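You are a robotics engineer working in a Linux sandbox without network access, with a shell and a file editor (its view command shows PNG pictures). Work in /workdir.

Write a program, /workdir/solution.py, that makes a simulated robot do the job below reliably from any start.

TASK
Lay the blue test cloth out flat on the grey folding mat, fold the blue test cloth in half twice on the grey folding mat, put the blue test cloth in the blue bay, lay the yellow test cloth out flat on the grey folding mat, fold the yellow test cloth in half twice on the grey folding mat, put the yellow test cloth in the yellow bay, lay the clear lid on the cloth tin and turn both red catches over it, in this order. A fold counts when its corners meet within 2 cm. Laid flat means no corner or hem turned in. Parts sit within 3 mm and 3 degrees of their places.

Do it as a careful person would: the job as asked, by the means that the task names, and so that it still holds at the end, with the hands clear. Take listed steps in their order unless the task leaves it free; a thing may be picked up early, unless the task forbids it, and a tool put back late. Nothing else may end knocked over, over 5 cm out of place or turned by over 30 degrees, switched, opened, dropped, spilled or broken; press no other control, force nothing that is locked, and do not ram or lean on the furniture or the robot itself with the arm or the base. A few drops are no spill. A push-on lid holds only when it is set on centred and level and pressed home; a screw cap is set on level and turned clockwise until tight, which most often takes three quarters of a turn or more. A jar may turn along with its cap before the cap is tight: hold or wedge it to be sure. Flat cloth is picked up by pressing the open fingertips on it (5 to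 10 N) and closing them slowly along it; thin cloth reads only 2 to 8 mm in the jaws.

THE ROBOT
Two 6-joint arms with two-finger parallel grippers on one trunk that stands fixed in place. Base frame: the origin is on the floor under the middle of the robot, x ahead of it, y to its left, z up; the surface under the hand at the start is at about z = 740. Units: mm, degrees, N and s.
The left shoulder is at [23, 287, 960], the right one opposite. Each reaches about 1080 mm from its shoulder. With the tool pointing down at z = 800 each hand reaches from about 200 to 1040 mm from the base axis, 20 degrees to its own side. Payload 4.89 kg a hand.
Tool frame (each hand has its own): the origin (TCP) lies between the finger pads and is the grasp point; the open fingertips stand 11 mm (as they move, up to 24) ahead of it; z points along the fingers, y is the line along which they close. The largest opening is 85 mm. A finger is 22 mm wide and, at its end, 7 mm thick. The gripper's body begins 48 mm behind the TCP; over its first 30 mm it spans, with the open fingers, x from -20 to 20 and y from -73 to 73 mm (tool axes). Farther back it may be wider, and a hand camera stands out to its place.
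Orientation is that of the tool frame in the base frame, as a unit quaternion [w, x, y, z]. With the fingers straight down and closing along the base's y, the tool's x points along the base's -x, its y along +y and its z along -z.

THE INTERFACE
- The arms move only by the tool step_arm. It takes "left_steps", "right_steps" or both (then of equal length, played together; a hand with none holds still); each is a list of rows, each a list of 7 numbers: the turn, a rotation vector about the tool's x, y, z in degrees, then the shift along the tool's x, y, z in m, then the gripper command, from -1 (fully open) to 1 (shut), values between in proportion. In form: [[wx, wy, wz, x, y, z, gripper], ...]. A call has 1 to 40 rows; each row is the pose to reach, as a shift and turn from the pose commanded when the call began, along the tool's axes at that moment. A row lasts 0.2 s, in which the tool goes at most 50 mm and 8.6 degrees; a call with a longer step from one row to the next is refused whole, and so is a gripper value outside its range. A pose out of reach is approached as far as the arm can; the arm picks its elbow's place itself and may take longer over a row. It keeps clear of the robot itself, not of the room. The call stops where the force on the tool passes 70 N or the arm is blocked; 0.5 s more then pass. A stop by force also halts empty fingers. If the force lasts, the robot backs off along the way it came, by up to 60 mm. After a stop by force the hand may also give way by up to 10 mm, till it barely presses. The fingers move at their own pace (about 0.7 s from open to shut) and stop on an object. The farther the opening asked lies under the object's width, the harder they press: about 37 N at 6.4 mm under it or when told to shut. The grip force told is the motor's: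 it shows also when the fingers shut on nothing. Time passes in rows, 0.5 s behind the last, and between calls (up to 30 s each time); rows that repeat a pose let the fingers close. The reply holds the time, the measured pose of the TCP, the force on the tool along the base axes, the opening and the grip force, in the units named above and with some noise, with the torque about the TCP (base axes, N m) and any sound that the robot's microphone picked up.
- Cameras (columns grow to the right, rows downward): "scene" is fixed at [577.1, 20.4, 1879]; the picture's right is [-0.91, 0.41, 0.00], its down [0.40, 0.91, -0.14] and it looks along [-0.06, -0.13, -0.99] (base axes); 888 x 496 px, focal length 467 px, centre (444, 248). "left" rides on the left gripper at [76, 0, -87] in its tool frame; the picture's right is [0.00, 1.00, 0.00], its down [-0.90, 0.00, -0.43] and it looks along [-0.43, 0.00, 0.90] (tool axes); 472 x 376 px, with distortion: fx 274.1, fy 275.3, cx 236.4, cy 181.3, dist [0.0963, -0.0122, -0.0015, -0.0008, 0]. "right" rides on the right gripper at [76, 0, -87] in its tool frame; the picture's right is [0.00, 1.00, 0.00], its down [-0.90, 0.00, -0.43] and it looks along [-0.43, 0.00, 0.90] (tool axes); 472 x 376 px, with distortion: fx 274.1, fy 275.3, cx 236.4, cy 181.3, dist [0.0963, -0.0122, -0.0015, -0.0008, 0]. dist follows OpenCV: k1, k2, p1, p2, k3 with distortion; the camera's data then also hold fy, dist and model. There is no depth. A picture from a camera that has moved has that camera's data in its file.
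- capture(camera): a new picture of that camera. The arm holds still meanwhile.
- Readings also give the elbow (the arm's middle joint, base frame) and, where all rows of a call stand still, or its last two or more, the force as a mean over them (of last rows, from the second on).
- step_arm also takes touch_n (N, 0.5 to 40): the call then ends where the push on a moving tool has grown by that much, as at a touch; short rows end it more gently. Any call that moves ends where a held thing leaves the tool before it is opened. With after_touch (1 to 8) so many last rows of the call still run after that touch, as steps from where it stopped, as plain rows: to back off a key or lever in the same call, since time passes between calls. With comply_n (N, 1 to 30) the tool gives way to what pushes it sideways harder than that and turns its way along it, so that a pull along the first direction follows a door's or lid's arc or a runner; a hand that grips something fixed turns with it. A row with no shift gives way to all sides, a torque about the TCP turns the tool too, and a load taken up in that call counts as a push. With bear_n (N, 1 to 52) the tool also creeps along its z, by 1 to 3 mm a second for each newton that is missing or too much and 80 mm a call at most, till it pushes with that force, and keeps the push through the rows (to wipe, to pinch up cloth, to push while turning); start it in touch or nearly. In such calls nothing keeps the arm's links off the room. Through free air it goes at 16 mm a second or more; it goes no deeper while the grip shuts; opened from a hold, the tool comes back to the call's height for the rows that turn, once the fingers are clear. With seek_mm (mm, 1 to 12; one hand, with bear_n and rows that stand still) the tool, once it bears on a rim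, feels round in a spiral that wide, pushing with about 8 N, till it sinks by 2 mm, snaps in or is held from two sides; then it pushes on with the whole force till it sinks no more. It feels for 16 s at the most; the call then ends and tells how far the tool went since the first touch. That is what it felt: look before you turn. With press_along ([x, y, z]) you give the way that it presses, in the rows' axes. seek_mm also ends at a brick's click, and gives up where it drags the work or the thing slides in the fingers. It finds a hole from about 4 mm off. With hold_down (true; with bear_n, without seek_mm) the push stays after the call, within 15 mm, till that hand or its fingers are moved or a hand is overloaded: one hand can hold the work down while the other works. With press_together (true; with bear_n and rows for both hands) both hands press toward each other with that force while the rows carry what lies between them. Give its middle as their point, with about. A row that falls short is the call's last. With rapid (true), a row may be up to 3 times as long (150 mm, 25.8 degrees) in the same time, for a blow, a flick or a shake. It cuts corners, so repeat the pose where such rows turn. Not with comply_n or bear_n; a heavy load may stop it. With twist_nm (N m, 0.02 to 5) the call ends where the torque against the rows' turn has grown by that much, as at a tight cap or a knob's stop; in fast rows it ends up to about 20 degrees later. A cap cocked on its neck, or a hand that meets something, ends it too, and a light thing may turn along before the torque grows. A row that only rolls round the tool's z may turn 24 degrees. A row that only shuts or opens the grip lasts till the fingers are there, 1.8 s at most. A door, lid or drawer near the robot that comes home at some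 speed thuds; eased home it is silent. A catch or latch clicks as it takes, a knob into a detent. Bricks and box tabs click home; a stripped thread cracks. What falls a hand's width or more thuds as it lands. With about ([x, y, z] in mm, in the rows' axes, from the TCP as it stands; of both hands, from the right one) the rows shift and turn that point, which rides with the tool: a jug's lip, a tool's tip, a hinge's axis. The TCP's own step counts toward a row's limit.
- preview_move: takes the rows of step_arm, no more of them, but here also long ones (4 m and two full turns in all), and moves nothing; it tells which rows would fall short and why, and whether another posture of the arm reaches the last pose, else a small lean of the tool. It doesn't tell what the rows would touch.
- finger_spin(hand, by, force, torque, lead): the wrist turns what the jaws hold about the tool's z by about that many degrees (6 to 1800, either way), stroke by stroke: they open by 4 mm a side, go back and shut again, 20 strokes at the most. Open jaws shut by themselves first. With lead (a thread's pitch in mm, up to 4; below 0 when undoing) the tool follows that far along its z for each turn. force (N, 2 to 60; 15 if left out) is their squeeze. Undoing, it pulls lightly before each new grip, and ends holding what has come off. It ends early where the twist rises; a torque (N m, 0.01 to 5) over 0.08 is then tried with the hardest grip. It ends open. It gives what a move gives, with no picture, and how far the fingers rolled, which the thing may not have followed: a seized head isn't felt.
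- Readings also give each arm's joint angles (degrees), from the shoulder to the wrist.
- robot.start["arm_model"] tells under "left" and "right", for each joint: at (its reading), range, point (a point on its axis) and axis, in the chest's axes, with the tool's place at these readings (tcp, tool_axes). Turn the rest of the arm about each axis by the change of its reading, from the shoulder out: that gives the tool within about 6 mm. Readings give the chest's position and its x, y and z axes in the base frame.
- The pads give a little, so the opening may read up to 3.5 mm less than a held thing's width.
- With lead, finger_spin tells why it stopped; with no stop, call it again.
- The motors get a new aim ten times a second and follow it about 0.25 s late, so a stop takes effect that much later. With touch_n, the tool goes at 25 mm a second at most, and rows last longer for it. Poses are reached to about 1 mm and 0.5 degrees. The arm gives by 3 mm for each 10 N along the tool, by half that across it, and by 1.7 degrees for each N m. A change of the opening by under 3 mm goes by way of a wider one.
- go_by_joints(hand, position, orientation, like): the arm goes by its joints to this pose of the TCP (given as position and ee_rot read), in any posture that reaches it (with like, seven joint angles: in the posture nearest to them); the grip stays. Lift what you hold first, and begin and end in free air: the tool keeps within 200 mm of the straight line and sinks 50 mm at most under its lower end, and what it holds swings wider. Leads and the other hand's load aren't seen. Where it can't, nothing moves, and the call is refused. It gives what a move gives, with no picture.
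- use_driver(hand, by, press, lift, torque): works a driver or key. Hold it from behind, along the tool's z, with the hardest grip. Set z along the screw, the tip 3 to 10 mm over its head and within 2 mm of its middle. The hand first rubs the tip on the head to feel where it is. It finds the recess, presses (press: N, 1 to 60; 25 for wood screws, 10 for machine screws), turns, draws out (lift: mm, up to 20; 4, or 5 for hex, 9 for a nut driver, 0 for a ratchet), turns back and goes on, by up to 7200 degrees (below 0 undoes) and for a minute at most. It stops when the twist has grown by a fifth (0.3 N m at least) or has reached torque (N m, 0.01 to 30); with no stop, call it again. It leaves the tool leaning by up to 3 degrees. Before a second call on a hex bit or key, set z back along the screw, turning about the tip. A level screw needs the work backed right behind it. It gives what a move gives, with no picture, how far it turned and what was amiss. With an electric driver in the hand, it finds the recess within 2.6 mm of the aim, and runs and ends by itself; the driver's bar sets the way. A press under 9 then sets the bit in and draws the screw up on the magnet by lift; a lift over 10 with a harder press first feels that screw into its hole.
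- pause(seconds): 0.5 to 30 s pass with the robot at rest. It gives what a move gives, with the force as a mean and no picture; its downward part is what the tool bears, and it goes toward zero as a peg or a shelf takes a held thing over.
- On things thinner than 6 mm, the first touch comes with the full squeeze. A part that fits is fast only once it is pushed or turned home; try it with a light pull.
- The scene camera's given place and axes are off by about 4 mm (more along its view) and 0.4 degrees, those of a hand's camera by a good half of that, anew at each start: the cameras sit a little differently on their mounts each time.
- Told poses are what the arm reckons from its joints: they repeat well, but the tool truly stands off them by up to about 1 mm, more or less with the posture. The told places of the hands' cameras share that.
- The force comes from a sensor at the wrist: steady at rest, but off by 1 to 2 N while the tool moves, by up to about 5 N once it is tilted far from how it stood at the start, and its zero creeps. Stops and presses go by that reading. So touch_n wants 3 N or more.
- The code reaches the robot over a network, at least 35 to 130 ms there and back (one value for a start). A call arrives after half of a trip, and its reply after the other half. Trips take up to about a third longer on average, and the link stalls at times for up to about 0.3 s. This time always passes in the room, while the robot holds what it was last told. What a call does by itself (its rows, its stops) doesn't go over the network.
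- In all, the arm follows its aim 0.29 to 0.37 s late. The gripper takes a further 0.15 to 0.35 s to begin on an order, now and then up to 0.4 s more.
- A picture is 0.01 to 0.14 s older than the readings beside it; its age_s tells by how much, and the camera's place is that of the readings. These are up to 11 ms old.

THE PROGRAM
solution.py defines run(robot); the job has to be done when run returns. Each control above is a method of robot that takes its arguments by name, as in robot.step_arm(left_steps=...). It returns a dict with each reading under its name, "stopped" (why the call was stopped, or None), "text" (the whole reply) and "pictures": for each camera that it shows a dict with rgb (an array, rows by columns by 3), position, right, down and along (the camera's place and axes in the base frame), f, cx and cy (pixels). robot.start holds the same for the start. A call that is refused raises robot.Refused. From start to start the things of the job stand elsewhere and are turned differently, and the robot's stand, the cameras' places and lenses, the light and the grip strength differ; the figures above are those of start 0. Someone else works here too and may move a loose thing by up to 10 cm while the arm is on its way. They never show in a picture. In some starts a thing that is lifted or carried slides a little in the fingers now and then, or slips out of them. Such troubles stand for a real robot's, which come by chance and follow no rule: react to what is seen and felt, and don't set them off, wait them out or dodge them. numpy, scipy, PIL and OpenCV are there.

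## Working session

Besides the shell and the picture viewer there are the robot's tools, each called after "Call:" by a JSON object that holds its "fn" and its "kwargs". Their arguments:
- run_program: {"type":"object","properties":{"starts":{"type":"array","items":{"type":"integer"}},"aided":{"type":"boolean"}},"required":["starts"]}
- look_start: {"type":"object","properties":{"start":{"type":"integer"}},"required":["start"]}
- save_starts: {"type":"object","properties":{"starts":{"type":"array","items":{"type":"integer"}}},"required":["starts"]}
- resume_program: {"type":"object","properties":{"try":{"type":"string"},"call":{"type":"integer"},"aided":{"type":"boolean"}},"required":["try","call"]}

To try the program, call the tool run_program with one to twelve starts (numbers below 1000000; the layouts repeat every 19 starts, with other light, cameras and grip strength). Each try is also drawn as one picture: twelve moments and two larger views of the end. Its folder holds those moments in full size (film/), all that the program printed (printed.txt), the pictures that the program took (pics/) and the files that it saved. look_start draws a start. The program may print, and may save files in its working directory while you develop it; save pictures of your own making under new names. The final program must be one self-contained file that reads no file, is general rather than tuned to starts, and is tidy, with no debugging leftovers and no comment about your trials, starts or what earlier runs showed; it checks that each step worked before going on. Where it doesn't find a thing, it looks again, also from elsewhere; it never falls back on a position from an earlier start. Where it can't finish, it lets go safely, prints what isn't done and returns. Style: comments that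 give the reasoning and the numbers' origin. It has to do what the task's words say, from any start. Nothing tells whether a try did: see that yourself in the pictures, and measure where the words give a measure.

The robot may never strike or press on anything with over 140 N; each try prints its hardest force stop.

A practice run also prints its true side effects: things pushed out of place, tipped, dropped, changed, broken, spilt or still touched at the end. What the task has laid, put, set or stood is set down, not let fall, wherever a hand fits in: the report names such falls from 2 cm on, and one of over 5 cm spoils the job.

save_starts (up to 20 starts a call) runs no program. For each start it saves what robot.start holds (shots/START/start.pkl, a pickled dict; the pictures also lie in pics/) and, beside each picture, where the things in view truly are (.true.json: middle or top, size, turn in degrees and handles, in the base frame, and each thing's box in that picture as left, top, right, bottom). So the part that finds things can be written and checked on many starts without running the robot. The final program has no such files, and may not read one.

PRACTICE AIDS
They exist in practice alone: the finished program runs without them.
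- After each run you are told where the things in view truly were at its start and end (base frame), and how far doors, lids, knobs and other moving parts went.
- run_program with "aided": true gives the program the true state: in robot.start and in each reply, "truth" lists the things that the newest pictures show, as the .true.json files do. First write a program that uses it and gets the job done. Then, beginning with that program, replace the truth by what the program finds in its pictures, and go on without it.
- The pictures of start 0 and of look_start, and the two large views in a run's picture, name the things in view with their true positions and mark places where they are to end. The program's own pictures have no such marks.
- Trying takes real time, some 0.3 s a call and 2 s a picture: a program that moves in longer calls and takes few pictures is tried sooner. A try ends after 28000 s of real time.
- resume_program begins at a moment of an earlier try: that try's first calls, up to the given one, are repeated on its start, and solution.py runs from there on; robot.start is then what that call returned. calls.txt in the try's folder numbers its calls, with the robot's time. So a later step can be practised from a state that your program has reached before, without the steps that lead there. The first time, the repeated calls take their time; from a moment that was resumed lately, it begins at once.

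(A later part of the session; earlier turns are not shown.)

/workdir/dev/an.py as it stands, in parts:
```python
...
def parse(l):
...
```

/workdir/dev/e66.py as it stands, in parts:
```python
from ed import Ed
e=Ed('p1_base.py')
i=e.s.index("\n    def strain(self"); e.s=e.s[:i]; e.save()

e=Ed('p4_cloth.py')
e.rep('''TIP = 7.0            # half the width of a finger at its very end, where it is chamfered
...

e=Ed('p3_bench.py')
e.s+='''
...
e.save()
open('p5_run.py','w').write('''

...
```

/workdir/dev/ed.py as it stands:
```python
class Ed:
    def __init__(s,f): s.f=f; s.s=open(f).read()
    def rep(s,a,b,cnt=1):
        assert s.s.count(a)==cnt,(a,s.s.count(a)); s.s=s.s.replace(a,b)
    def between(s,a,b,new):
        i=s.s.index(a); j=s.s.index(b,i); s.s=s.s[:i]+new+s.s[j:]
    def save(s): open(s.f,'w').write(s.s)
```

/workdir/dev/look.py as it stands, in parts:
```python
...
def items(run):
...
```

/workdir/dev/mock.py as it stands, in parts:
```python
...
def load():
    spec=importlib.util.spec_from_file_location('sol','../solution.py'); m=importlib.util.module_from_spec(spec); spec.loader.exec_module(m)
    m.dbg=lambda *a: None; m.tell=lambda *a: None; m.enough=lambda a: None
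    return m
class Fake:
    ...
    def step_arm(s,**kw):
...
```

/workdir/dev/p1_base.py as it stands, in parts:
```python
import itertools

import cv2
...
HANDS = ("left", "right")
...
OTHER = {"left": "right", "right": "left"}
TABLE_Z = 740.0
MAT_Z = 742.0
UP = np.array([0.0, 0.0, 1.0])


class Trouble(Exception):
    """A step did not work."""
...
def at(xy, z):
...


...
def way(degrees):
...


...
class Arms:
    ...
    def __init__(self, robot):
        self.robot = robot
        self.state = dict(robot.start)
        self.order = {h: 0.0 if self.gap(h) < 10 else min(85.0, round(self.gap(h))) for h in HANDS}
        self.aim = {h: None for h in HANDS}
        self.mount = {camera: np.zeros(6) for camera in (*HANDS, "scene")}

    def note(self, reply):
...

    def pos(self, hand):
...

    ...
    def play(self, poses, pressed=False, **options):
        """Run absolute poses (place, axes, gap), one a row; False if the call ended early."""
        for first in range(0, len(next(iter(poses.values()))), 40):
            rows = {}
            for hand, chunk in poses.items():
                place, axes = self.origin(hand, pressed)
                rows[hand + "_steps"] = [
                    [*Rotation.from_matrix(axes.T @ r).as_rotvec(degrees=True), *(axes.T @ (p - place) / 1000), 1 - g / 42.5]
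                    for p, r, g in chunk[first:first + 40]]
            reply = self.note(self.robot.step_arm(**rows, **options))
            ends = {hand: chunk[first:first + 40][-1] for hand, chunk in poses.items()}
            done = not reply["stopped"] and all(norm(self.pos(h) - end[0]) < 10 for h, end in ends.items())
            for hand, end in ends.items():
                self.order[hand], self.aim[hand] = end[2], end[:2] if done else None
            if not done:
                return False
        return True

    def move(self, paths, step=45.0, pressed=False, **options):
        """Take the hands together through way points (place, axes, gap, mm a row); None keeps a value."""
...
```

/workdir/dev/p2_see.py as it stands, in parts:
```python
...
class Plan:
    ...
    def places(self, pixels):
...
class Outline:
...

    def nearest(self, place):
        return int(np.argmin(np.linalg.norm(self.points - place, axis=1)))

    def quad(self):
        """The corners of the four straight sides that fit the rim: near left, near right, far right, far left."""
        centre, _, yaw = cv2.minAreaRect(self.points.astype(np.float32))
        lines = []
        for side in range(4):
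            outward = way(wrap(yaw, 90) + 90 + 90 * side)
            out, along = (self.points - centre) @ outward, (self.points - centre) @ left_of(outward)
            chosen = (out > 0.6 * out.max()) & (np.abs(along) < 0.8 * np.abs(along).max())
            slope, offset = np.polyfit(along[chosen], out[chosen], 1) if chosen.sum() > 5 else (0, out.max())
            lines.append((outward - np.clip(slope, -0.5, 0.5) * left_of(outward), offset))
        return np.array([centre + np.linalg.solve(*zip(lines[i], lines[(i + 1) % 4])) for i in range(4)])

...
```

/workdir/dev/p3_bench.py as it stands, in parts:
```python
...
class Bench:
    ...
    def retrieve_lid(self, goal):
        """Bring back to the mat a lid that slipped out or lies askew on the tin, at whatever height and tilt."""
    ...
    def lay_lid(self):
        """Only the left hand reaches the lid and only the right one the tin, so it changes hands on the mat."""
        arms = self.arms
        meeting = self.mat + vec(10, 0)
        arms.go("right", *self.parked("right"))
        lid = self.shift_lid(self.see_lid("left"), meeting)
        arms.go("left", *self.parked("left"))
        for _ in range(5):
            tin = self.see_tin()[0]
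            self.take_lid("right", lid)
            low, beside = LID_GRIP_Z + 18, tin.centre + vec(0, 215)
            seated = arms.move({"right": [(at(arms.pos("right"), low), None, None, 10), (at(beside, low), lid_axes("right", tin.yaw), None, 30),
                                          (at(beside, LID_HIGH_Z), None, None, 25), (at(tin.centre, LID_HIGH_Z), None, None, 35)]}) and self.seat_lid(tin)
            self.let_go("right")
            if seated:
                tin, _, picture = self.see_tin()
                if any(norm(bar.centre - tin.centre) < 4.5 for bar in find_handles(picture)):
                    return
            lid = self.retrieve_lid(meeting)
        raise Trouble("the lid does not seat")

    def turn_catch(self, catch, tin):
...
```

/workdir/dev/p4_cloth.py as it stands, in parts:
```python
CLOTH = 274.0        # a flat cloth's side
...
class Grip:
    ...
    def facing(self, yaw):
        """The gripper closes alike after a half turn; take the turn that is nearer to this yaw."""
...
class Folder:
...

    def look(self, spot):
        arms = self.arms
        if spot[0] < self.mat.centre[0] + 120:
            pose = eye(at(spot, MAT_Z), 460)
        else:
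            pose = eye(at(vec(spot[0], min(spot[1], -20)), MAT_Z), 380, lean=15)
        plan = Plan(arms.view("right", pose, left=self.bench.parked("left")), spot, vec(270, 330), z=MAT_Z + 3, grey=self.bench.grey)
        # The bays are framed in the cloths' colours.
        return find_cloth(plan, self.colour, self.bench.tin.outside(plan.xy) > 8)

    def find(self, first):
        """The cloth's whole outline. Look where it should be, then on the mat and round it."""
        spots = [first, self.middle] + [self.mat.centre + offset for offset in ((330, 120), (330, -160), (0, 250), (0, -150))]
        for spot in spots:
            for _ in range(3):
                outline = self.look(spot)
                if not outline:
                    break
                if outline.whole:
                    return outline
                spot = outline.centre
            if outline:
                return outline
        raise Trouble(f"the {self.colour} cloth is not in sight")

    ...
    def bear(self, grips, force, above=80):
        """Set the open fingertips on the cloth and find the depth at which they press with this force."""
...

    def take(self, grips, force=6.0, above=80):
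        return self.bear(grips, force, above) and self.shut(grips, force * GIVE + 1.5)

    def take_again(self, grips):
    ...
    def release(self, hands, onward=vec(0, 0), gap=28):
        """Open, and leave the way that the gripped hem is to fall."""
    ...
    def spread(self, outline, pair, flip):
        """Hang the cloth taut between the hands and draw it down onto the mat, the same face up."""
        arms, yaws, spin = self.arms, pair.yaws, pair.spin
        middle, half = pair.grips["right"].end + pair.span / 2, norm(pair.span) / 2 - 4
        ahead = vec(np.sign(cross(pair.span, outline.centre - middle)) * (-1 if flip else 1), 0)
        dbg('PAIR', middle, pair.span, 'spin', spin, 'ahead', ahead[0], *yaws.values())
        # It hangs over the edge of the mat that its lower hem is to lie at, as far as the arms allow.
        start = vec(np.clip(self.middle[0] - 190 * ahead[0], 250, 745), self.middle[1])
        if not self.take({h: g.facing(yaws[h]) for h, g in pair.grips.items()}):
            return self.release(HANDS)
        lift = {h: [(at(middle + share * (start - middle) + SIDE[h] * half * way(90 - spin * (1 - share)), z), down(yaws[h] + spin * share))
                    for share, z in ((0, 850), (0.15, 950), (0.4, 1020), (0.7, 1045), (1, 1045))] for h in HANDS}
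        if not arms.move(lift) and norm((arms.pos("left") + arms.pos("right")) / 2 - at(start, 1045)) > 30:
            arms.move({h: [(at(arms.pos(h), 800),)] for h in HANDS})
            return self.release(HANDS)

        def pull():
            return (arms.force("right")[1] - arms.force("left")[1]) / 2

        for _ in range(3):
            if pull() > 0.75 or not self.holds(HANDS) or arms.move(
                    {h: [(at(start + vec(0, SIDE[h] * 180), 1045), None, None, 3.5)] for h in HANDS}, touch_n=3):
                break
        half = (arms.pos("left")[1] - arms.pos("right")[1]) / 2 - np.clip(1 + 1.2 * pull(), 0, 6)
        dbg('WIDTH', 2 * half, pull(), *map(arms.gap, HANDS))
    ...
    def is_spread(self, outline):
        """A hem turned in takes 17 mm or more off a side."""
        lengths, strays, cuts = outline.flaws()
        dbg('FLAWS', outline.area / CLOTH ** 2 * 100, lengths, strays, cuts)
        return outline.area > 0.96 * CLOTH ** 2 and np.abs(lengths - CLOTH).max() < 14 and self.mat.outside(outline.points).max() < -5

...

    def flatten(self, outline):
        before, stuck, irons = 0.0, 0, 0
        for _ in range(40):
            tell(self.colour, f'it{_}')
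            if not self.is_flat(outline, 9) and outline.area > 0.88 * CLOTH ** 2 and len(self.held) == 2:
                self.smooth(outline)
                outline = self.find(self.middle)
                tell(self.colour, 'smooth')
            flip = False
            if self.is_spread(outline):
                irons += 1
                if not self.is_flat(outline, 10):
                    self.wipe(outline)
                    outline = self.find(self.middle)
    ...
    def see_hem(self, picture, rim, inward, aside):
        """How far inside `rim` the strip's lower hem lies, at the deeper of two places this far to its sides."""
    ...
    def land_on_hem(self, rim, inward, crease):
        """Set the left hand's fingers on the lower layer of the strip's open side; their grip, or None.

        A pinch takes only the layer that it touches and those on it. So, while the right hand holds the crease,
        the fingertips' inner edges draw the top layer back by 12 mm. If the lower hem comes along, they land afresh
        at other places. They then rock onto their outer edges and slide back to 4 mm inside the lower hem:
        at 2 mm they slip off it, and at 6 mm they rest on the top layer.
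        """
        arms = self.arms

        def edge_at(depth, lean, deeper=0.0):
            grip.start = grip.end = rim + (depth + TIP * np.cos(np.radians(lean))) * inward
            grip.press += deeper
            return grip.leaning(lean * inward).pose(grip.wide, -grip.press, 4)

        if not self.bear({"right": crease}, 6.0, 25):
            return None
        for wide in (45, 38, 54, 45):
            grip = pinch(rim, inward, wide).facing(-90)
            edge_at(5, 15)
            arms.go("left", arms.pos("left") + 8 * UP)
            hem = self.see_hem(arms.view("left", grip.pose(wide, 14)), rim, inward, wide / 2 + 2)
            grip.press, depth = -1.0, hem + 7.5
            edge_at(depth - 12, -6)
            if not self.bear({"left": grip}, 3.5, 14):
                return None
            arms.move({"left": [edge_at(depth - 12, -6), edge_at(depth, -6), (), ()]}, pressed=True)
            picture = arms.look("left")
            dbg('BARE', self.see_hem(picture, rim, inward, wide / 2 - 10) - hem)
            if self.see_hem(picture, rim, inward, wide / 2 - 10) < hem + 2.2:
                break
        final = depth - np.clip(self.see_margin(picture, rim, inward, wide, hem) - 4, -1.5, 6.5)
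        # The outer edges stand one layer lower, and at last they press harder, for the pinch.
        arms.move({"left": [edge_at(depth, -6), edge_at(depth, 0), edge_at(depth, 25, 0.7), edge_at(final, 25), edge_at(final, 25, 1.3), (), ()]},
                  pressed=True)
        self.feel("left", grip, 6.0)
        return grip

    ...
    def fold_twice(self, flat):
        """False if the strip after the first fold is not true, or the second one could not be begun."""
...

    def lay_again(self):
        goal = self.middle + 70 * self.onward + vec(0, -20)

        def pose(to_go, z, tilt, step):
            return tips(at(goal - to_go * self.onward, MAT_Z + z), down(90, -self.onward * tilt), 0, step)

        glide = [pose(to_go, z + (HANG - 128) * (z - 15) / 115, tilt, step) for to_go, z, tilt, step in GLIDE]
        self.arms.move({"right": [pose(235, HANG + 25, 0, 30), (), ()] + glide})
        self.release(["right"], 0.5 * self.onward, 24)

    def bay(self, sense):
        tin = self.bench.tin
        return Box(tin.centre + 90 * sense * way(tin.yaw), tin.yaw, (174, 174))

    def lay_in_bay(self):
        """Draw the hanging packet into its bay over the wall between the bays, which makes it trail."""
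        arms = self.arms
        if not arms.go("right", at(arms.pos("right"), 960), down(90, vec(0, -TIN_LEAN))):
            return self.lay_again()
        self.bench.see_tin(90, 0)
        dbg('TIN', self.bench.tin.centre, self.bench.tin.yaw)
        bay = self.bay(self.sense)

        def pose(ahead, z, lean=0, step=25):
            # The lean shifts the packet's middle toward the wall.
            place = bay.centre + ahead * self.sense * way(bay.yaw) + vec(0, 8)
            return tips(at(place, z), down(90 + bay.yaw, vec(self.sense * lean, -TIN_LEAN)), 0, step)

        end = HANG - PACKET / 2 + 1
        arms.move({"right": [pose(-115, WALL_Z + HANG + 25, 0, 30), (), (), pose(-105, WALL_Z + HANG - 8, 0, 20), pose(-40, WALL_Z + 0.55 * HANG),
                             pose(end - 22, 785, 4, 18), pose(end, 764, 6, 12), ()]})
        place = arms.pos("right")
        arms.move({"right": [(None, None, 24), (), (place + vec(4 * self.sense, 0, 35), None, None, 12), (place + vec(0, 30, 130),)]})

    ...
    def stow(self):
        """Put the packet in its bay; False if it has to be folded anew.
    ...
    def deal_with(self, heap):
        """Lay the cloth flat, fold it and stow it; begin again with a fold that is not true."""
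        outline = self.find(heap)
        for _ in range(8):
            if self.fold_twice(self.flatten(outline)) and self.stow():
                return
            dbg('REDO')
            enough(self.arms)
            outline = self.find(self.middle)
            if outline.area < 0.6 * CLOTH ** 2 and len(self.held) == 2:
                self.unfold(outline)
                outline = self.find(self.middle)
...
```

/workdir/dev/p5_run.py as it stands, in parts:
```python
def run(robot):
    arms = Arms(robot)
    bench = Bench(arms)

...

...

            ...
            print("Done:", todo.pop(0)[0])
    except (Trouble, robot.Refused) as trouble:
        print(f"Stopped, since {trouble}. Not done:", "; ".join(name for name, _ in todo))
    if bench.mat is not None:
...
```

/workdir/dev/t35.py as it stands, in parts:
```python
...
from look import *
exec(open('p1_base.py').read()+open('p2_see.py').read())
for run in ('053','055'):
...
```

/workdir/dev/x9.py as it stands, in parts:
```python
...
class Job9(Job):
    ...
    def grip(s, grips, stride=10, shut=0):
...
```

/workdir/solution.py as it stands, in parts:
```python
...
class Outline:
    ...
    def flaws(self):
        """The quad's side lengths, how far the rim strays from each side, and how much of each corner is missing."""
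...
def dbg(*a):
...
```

```bash
cd /workdir/dev; cat > ed3.py <<'E'
from ed import Ed
e=Ed('p4_cloth.py')
e.between("        A pinch takes only the layer that it touches and those on it. So, while","        arms = self.arms\n\n        def edge_at",
'''        A pinch takes only the layer that it touches and those on it. So, while the right hand holds the crease,
        the fingertips' inner edges draw the top layer back by 12 mm, with a look on the way. If the lower hem comes
        along, they land afresh at other places. They then rock onto their outer edges and slide back to 4 mm inside
        the lower hem: nearer to it they would slip off, and deeper in they would rest on the top layer.
        """
''')
e.rep("for wide in (45, 38, 54, 45):","for wide in (45, 56, 38, 48):")
e.between("            grip.press, depth = -1.0, hem + 7.5","        final = depth -",
'''            grip.press, depth = -1.0, hem - 4.5
            edge_at(depth, -6)
            if not self.bear({"left": grip}, 3.5, 14):
                return None
            for stroke in (8, 4):
                arms.move({"left": [edge_at(depth, -6), edge_at(depth + stroke, -6), (), ()]}, pressed=True)
                depth, picture = depth + stroke, arms.look("left")
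                stays = self.see_hem(picture, rim, inward, wide / 2 - 10) < hem + 2.2
                if not stays:
                    break
            if stays:
                break
''')
e.rep('''        """The cloth's whole outline. Look where it should be, then on the mat and round it."""
''','''        """The cloth's whole outline. Look where it should be, then on the mat and round it."""
        # Every step with the cloth begins here, with empty hands, so this is the place to give up.
        if time.monotonic() > self.arms.deadline:
            raise Trouble("the time is up")
''')
e.rep('''        if not self.take({h: g.facing(yaws[h]) for h, g in pair.grips.items()}):
            return self.release(HANDS)
''','''        if not self.take({h: g.facing(yaws[h]) for h, g in pair.grips.items()}):
            self.release(HANDS)
            return
''')
e.rep('''            arms.move({h: [(at(arms.pos(h), 800),)] for h in HANDS})
            return self.release(HANDS)
''','''            arms.move({h: [(at(arms.pos(h), 800),)] for h in HANDS})
            self.release(HANDS)
            return
''')
e.rep('''            return self.lay_again()
''','''            self.lay_again()
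            return
''')
e.rep('''    def lay_again(self):
''','''    def lay_again(self):
        """Lay the hanging packet on the mat, the same way round."""
''')
e.rep('''    def bay(self, sense):
''','''    def bay(self, sense):
        """The floor of the far (1) or the near (-1) bay."""
''')
e.rep('''    def flatten(self, outline):
''','''    def flatten(self, outline):
        """Hang the cloth from two points and lay it down, again and again, until its outline is the full square.

        If that gains nothing, other grips follow: on the top layer alone, and then with one hand.
        """
''')
e.rep('''    def look(self, spot):
''','''    def look(self, spot):
        """The cloth's outline near this spot, or None. Behind the mat the hand leans, to stay within reach."""
''')
e.rep('''    def take(self, grips, force=6.0, above=80):
''','''    def take(self, grips, force=6.0, above=80):
        """Pick up flat cloth, which wants a press of 5 to 10 N."""
''')
e.rep('''        for _ in range(8):
            if self.fold_twice(self.flatten(outline)) and self.stow():
                return
''','''        for _ in range(15):
            if self.fold_twice(self.flatten(outline)) and self.stow():
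                return
            print(f"The {self.colour} cloth is not folded true; it is laid out anew.")
''')
e.save()

e=Ed('p1_base.py')
e.rep('''import itertools
''','''"""Lay two cloths flat, fold each twice, stow them in the tin's bays and shut the tin.

Everything is found in the hand cameras' pictures, and each step is looked at before the next one begins.
Lengths are in mm, angles in degrees and forces in N, all in the base frame.
"""
import itertools
import time
''')
e.rep('''UP = np.array([0.0, 0.0, 1.0])
''','''UP = np.array([0.0, 0.0, 1.0])
PATIENCE = 7000                              # s of real time; well inside the 28000 after which the job is cut off
''')
e.rep('''TABLE_Z = 740.0
MAT_Z = 742.0
''','''TABLE_Z = 740.0
MAT_Z = 742.0                                # the mat is 2 mm thick
''')
e.rep('''        self.state = dict(robot.start)
''','''        self.deadline = time.monotonic() + PATIENCE
        self.state = dict(robot.start)
''')
e.rep('''            reply = self.note(self.robot.step_arm(**rows, **options))
''','''            try:
                reply = self.note(self.robot.step_arm(**rows, **options))
            except self.robot.Refused:
                # After backing off from a stop, a hand may stand too far from the first row. Nothing has moved.
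                self.aim.update(dict.fromkeys(poses))
                return False
''')
e.save()

e=Ed('p3_bench.py')
e.rep('''                    return
            lid = self.retrieve_lid(meeting)
''','''                    return
            print("The lid is not seated; it is fetched back.")
            lid = self.retrieve_lid(meeting)
''')
e.save()

e=Ed('p5_run.py')
e.rep('''    except (Trouble, robot.Refused) as trouble:
''','''    except (Trouble, robot.Refused, ValueError) as trouble:   # a ValueError comes of an outline that no shape fits
''')
e.save()
E
python ed3.py && cat > final.py <<'E'
import re,ast
src=''.join(open(f).read() for f in ('p1_base.py','p2_see.py','p3_bench.py','p4_cloth.py','p5_run.py'))
src=''.join(l for l in src.splitlines(True) if not re.match(r'\s*(dbg|tell|enough)\(',l))
src=src.replace('for _ in range(40):\n            if not self.is_flat','for _ in range(40):\n            if not self.is_flat')
ast.parse(src); open('../solution.py','w').write(src)
E
python final.py; cd ..; grep -n -i -E "dbg|tell\(|enough\(|truth|open\(|LIMIT|start [0-9]|run [0-9]|trial" solution.py; python -m pyflakes solution.py 2>&1 | head; wc solution.py; cd dev; python mock.py 2>&1 | tail -12 | cut -c1-300; sed -n '/def land_on_hem/,/def fold_again/p' ../solution.py; sed -n '/def flatten/,/def misfit/p' ../solution.py
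```

```text
962:    def reopen(self, grips):
1296:            self.reopen(grips)
python3.13: No module named pyflakes
 1479 10008 77039 solution.py
smooth 31; [('left', [585.0, -33.0, 787.0]), ('right', [584.0, -164.0, 787.0]), ('left', [510.0, -30.0, 777.0]), ('right', [510.0, -161.0, 779.0]), ('left', [495.0, -30.0, 847.0]), ('right', [495.0, -161.0, 849.0])]
fold1 51; [('right', [675.0, -197.0, 925.0]), ('right', [515.0, -100.0, 779.0]), ('right', [500.0, -100.0, 849.0])]
[('right', [558.0, -200.0, 774.0]), ('right', [569.0, -200.0, 771.0]), ('right', [569.0, -200.0, 789.0]), ('right', [675.0, -197.0, 925.0]), ('right', [595.0, -82.0, 950.0]), ('right', [595.0, -82.0, 772.0]), ('left', [475.0, 258.0, 1020.0]), ('right', [535.0, -362.0, 1020.0])]
[('right', [675.0, -197.0, 960.0]), ('right', [499.0, -430.0, 788.0]), ('right', [499.0, -400.0, 918.0])] [ 550. -442.] False
False
fold2 150; it0 37; it1 49; it2 46; it3 46; True
smooth 32; [('left', [584.0, -32.0, 787.0]), ('right', [584.0, -164.0, 787.0]), ('left', [680.0, -30.0, 777.0]), ('right', [680.0, -161.0, 779.0]), ('left', [695.0, -30.0, 847.0]), ('right', [695.0, -161.0, 849.0])]
fold1 48; [('right', [515.0, -195.0, 925.0]), ('right', [675.0, -100.0, 779.0]), ('right', [690.0, -100.0, 849.0])]
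[('right', [632.0, -197.0, 774.0]), ('right', [621.0, -197.0, 771.0]), ('right', [621.0, -197.0, 789.0]), ('right', [515.0, -195.0, 925.0]), ('right', [595.0, -82.0, 950.0]), ('right', [595.0, -82.0, 772.0]), ('left', [475.0, 258.0, 1020.0]), ('right', [535.0, -362.0, 1020.0])]
[('right', [515.0, -195.0, 960.0]), ('right', [781.0, -430.0, 788.0]), ('right', [781.0, -400.0, 918.0])] [ 730. -442.] False
False
fold2 101; 
    def land_on_hem(self, rim, inward, crease):
        """Set the left hand's fingers on the lower layer of the strip's open side; their grip, or None.

        A pinch takes only the layer that it touches and those on it. So, while the right hand holds the crease,
        the fingertips' inner edges draw the top layer back by 12 mm, with a look on the way. If the lower hem comes
        along, they land afresh at other places. They then rock onto their outer edges and slide back to 4 mm inside
        the lower hem: nearer to it they would slip off, and deeper in they would rest on the top layer.
        """
        arms = self.arms

        def edge_at(depth, lean, deeper=0.0):
            grip.start = grip.end = rim + (depth + TIP * np.cos(np.radians(lean))) * inward
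            grip.press += deeper
            return grip.leaning(lean * inward).pose(grip.wide, -grip.press, 4)

        if not self.bear({"right": crease}, 6.0, 25):
            return None
        for wide in (45, 56, 38, 48):
            grip = pinch(rim, inward, wide).facing(-90)
            edge_at(5, 15)
            arms.go("left", arms.pos("left") + 8 * UP)
            hem = self.see_hem(arms.view("left", grip.pose(wide, 14)), rim, inward, wide / 2 + 2)
            grip.press, depth = -1.0, hem - 4.5
            edge_at(depth, -6)
            if not self.bear({"left": grip}, 3.5, 14):
                return None
            for stroke in (8, 4):
                arms.move({"left": [edge_at(depth, -6), edge_at(depth + stroke, -6), (), ()]}, pressed=True)
                depth, picture = depth + stroke, arms.look("left")
                stays = self.see_hem(picture, rim, inward, wide / 2 - 10) < hem + 2.2
                if not stays:
                    break
            if stays:
                break
        final = depth - np.clip(self.see_margin(picture, rim, inward, wide, hem) - 4, -1.5, 6.5)
        # The outer edges stand one layer lower, and at last they press harder, for the pinch.
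        arms.move({"left": [edge_at(depth, -6), edge_at(depth, 0), edge_at(depth, 25, 0.7), edge_at(final, 25), edge_at(final, 25, 1.3), (), ()]},
                  pressed=True)
        self.feel("left", grip, 6.0)
        return grip

    def fold_again(self, strip):
    def flatten(self, outline):
        """Hang the cloth from two points and lay it down, again and again, until its outline is the full square.

        If that gains nothing, other grips follow: on the top layer alone, and then with one hand.
        """
        before, stuck, irons = 0.0, 0, 0
        for _ in range(40):
            if not self.is_flat(outline, 9) and outline.area > 0.88 * CLOTH ** 2 and len(self.held) == 2:
                self.smooth(outline)
                outline = self.find(self.middle)
            flip = False
            if self.is_spread(outline):
                irons += 1
                if not self.is_flat(outline, 10):
                    self.wipe(outline)
                    outline = self.find(self.middle)
                if self.is_flat(outline, 10 if irons < 3 else 16):
                    return outline
                flip = outline.flaws()[2].max() > 10
            share = outline.area / CLOTH ** 2
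            stuck, before = (stuck + 1) % 3 if share < min(before + 0.04, 0.86) else 0, share
            grasp = nip if stuck else flank
            pair = self.choose(outline, grasp) if self.mat.outside(outline.centre) < 0 and stuck < 2 else None
            if pair:
                self.spread(outline, pair, flip)
            else:
                self.fetch(outline, grasp if self.mat.outside(outline.centre) < 0 else flank)
                before = 0.0
            outline = self.find(self.middle)
        raise Trouble(f"the {self.colour} cloth does not lie flat")

    def misfit(self, outline, size, length, stray):
```

```bash
cd /workdir/dev; sed -i 's/time\.monotonic()/time.time()/' p1_base.py p4_cloth.py; python - <<'E'
from ed import Ed
e=Ed('p4_cloth.py')
e.rep('''        lengths, strays, cuts = outline.flaws()
        dbg('FLAWS', outline.area / CLOTH ** 2 * 100, lengths, strays, cuts)
''','''        lengths = outline.flaws()[0]
''')
e.save()
E
python final.py; python - <<'E'
import ast,builtins
src=open('/workdir/solution.py').read(); t=ast.parse(src)
top={n.name for n in t.body if isinstance(n,(ast.FunctionDef,ast.ClassDef))}|{x.id for n in t.body if isinstance(n,ast.Assign) for x in ast.walk(n) if isinstance(x,ast.Name) and isinstance(x.ctx,ast.Store)}|{(a.asname or a.name) for n in t.body if isinstance(n,(ast.Import,ast.ImportFrom)) for a in n.names}
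fns=[n for n in t.body if isinstance(n,ast.FunctionDef)]+[m for n in t.body if isinstance(n,ast.ClassDef) for m in n.body if isinstance(m,ast.FunctionDef)]
for f in fns:
    st={x.id for x in ast.walk(f) if isinstance(x,ast.Name) and isinstance(x.ctx,ast.Store)}|{x.arg for x in ast.walk(f) if isinstance(x,ast.arg)}|{x.name for x in ast.walk(f) if isinstance(x,(ast.FunctionDef,ast.ExceptHandler)) and x is not f and x.name}
    ld={x.id for x in ast.walk(f) if isinstance(x,ast.Name) and isinstance(x.ctx,ast.Load)}
    if st-ld-{'_','self'}: print('unused',f.name,st-ld-{'_','self'})
    if ld-st-top-set(dir(builtins)): print('UNDEFINED',f.name,ld-st-top-set(dir(builtins)))
import re
for n in list(top)+[f.name for f in fns]:
    if len(re.findall(r'\b'+n+r'\b',src))<2: print('never used',n)
E
python mock.py 2>&1 | tail -1 | cut -c1-200; grep -n "time\.\|PATIENCE" ../solution.py; tail -32 ../solution.py
```

```text
unused nip {'side'}
never used nearest
fold2 101; 
20:PATIENCE = 7000                              # s of real time; well inside the 28000 after which the job is cut off
145:        self.deadline = time.time() + PATIENCE
902:        if time.time() > self.arms.deadline:
            if outline.area < 0.6 * CLOTH ** 2 and len(self.held) == 2:
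                self.unfold(outline)
                outline = self.find(self.middle)
        raise Trouble(f"the {self.colour} cloth does not fold well")


def run(robot):
    arms = Arms(robot)
    bench = Bench(arms)

    def prepare():
        bench.survey()
        bench.see_tin()
        bench.clear_mat()

    def cloth(colour, heap):
        """The heaps lie behind the mat; `heap` is only where the search begins."""
        return lambda: Folder(arms, bench, colour).deal_with(bench.mat + heap)

    todo = [("find and clear the mat", prepare),
            ("lay out, fold and stow the blue cloth", cloth("blue", vec(315, 140))),
            ("lay out, fold and stow the yellow cloth", cloth("yellow", vec(340, -130))),
            ("lay the lid on the tin", bench.lay_lid),
            ("turn both catches", bench.turn_catches)]
    try:
        while todo:
            todo[0][1]()
            print("Done:", todo.pop(0)[0])
    except (Trouble, robot.Refused, ValueError) as trouble:   # a ValueError comes of an outline that no shape fits
        print(f"Stopped, since {trouble}. Not done:", "; ".join(name for name, _ in todo))
    if bench.mat is not None:
        bench.withdraw()
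```

```bash
cd /workdir/dev; python - <<'E'
from ed import Ed
e=Ed('p2_see.py')
e.between("    def nearest(self, place):","    def quad(self):","")
e.save()
e=Ed('p1_base.py'); e.rep("PATIENCE = 7000","PATIENCE = 7200"); e.save()
E
python final.py; python mock.py 2>&1 | tail -1 | cut -c1-100; cp ../solution.py final_070.py; head -24 ../solution.py
```

```text
fold2 101; 
"""Lay two cloths flat, fold each twice, stow them in the tin's bays and shut the tin.

Everything is found in the hand cameras' pictures, and each step is looked at before the next one begins.
Lengths are in mm, angles in degrees and forces in N, all in the base frame.
"""
import itertools
import time

import cv2
import numpy as np
from scipy import ndimage, optimize
from scipy.spatial.transform import Rotation

HANDS = ("left", "right")
SIDE = {"left": 1.0, "right": -1.0}          # sign of y on the hand's own side
OTHER = {"left": "right", "right": "left"}
TABLE_Z = 740.0
MAT_Z = 742.0                                # the mat is 2 mm thick
UP = np.array([0.0, 0.0, 1.0])
PATIENCE = 7200                              # s of real time; well inside the 28000 after which the job is cut off


class Trouble(Exception):
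    """A step did not work."""
```

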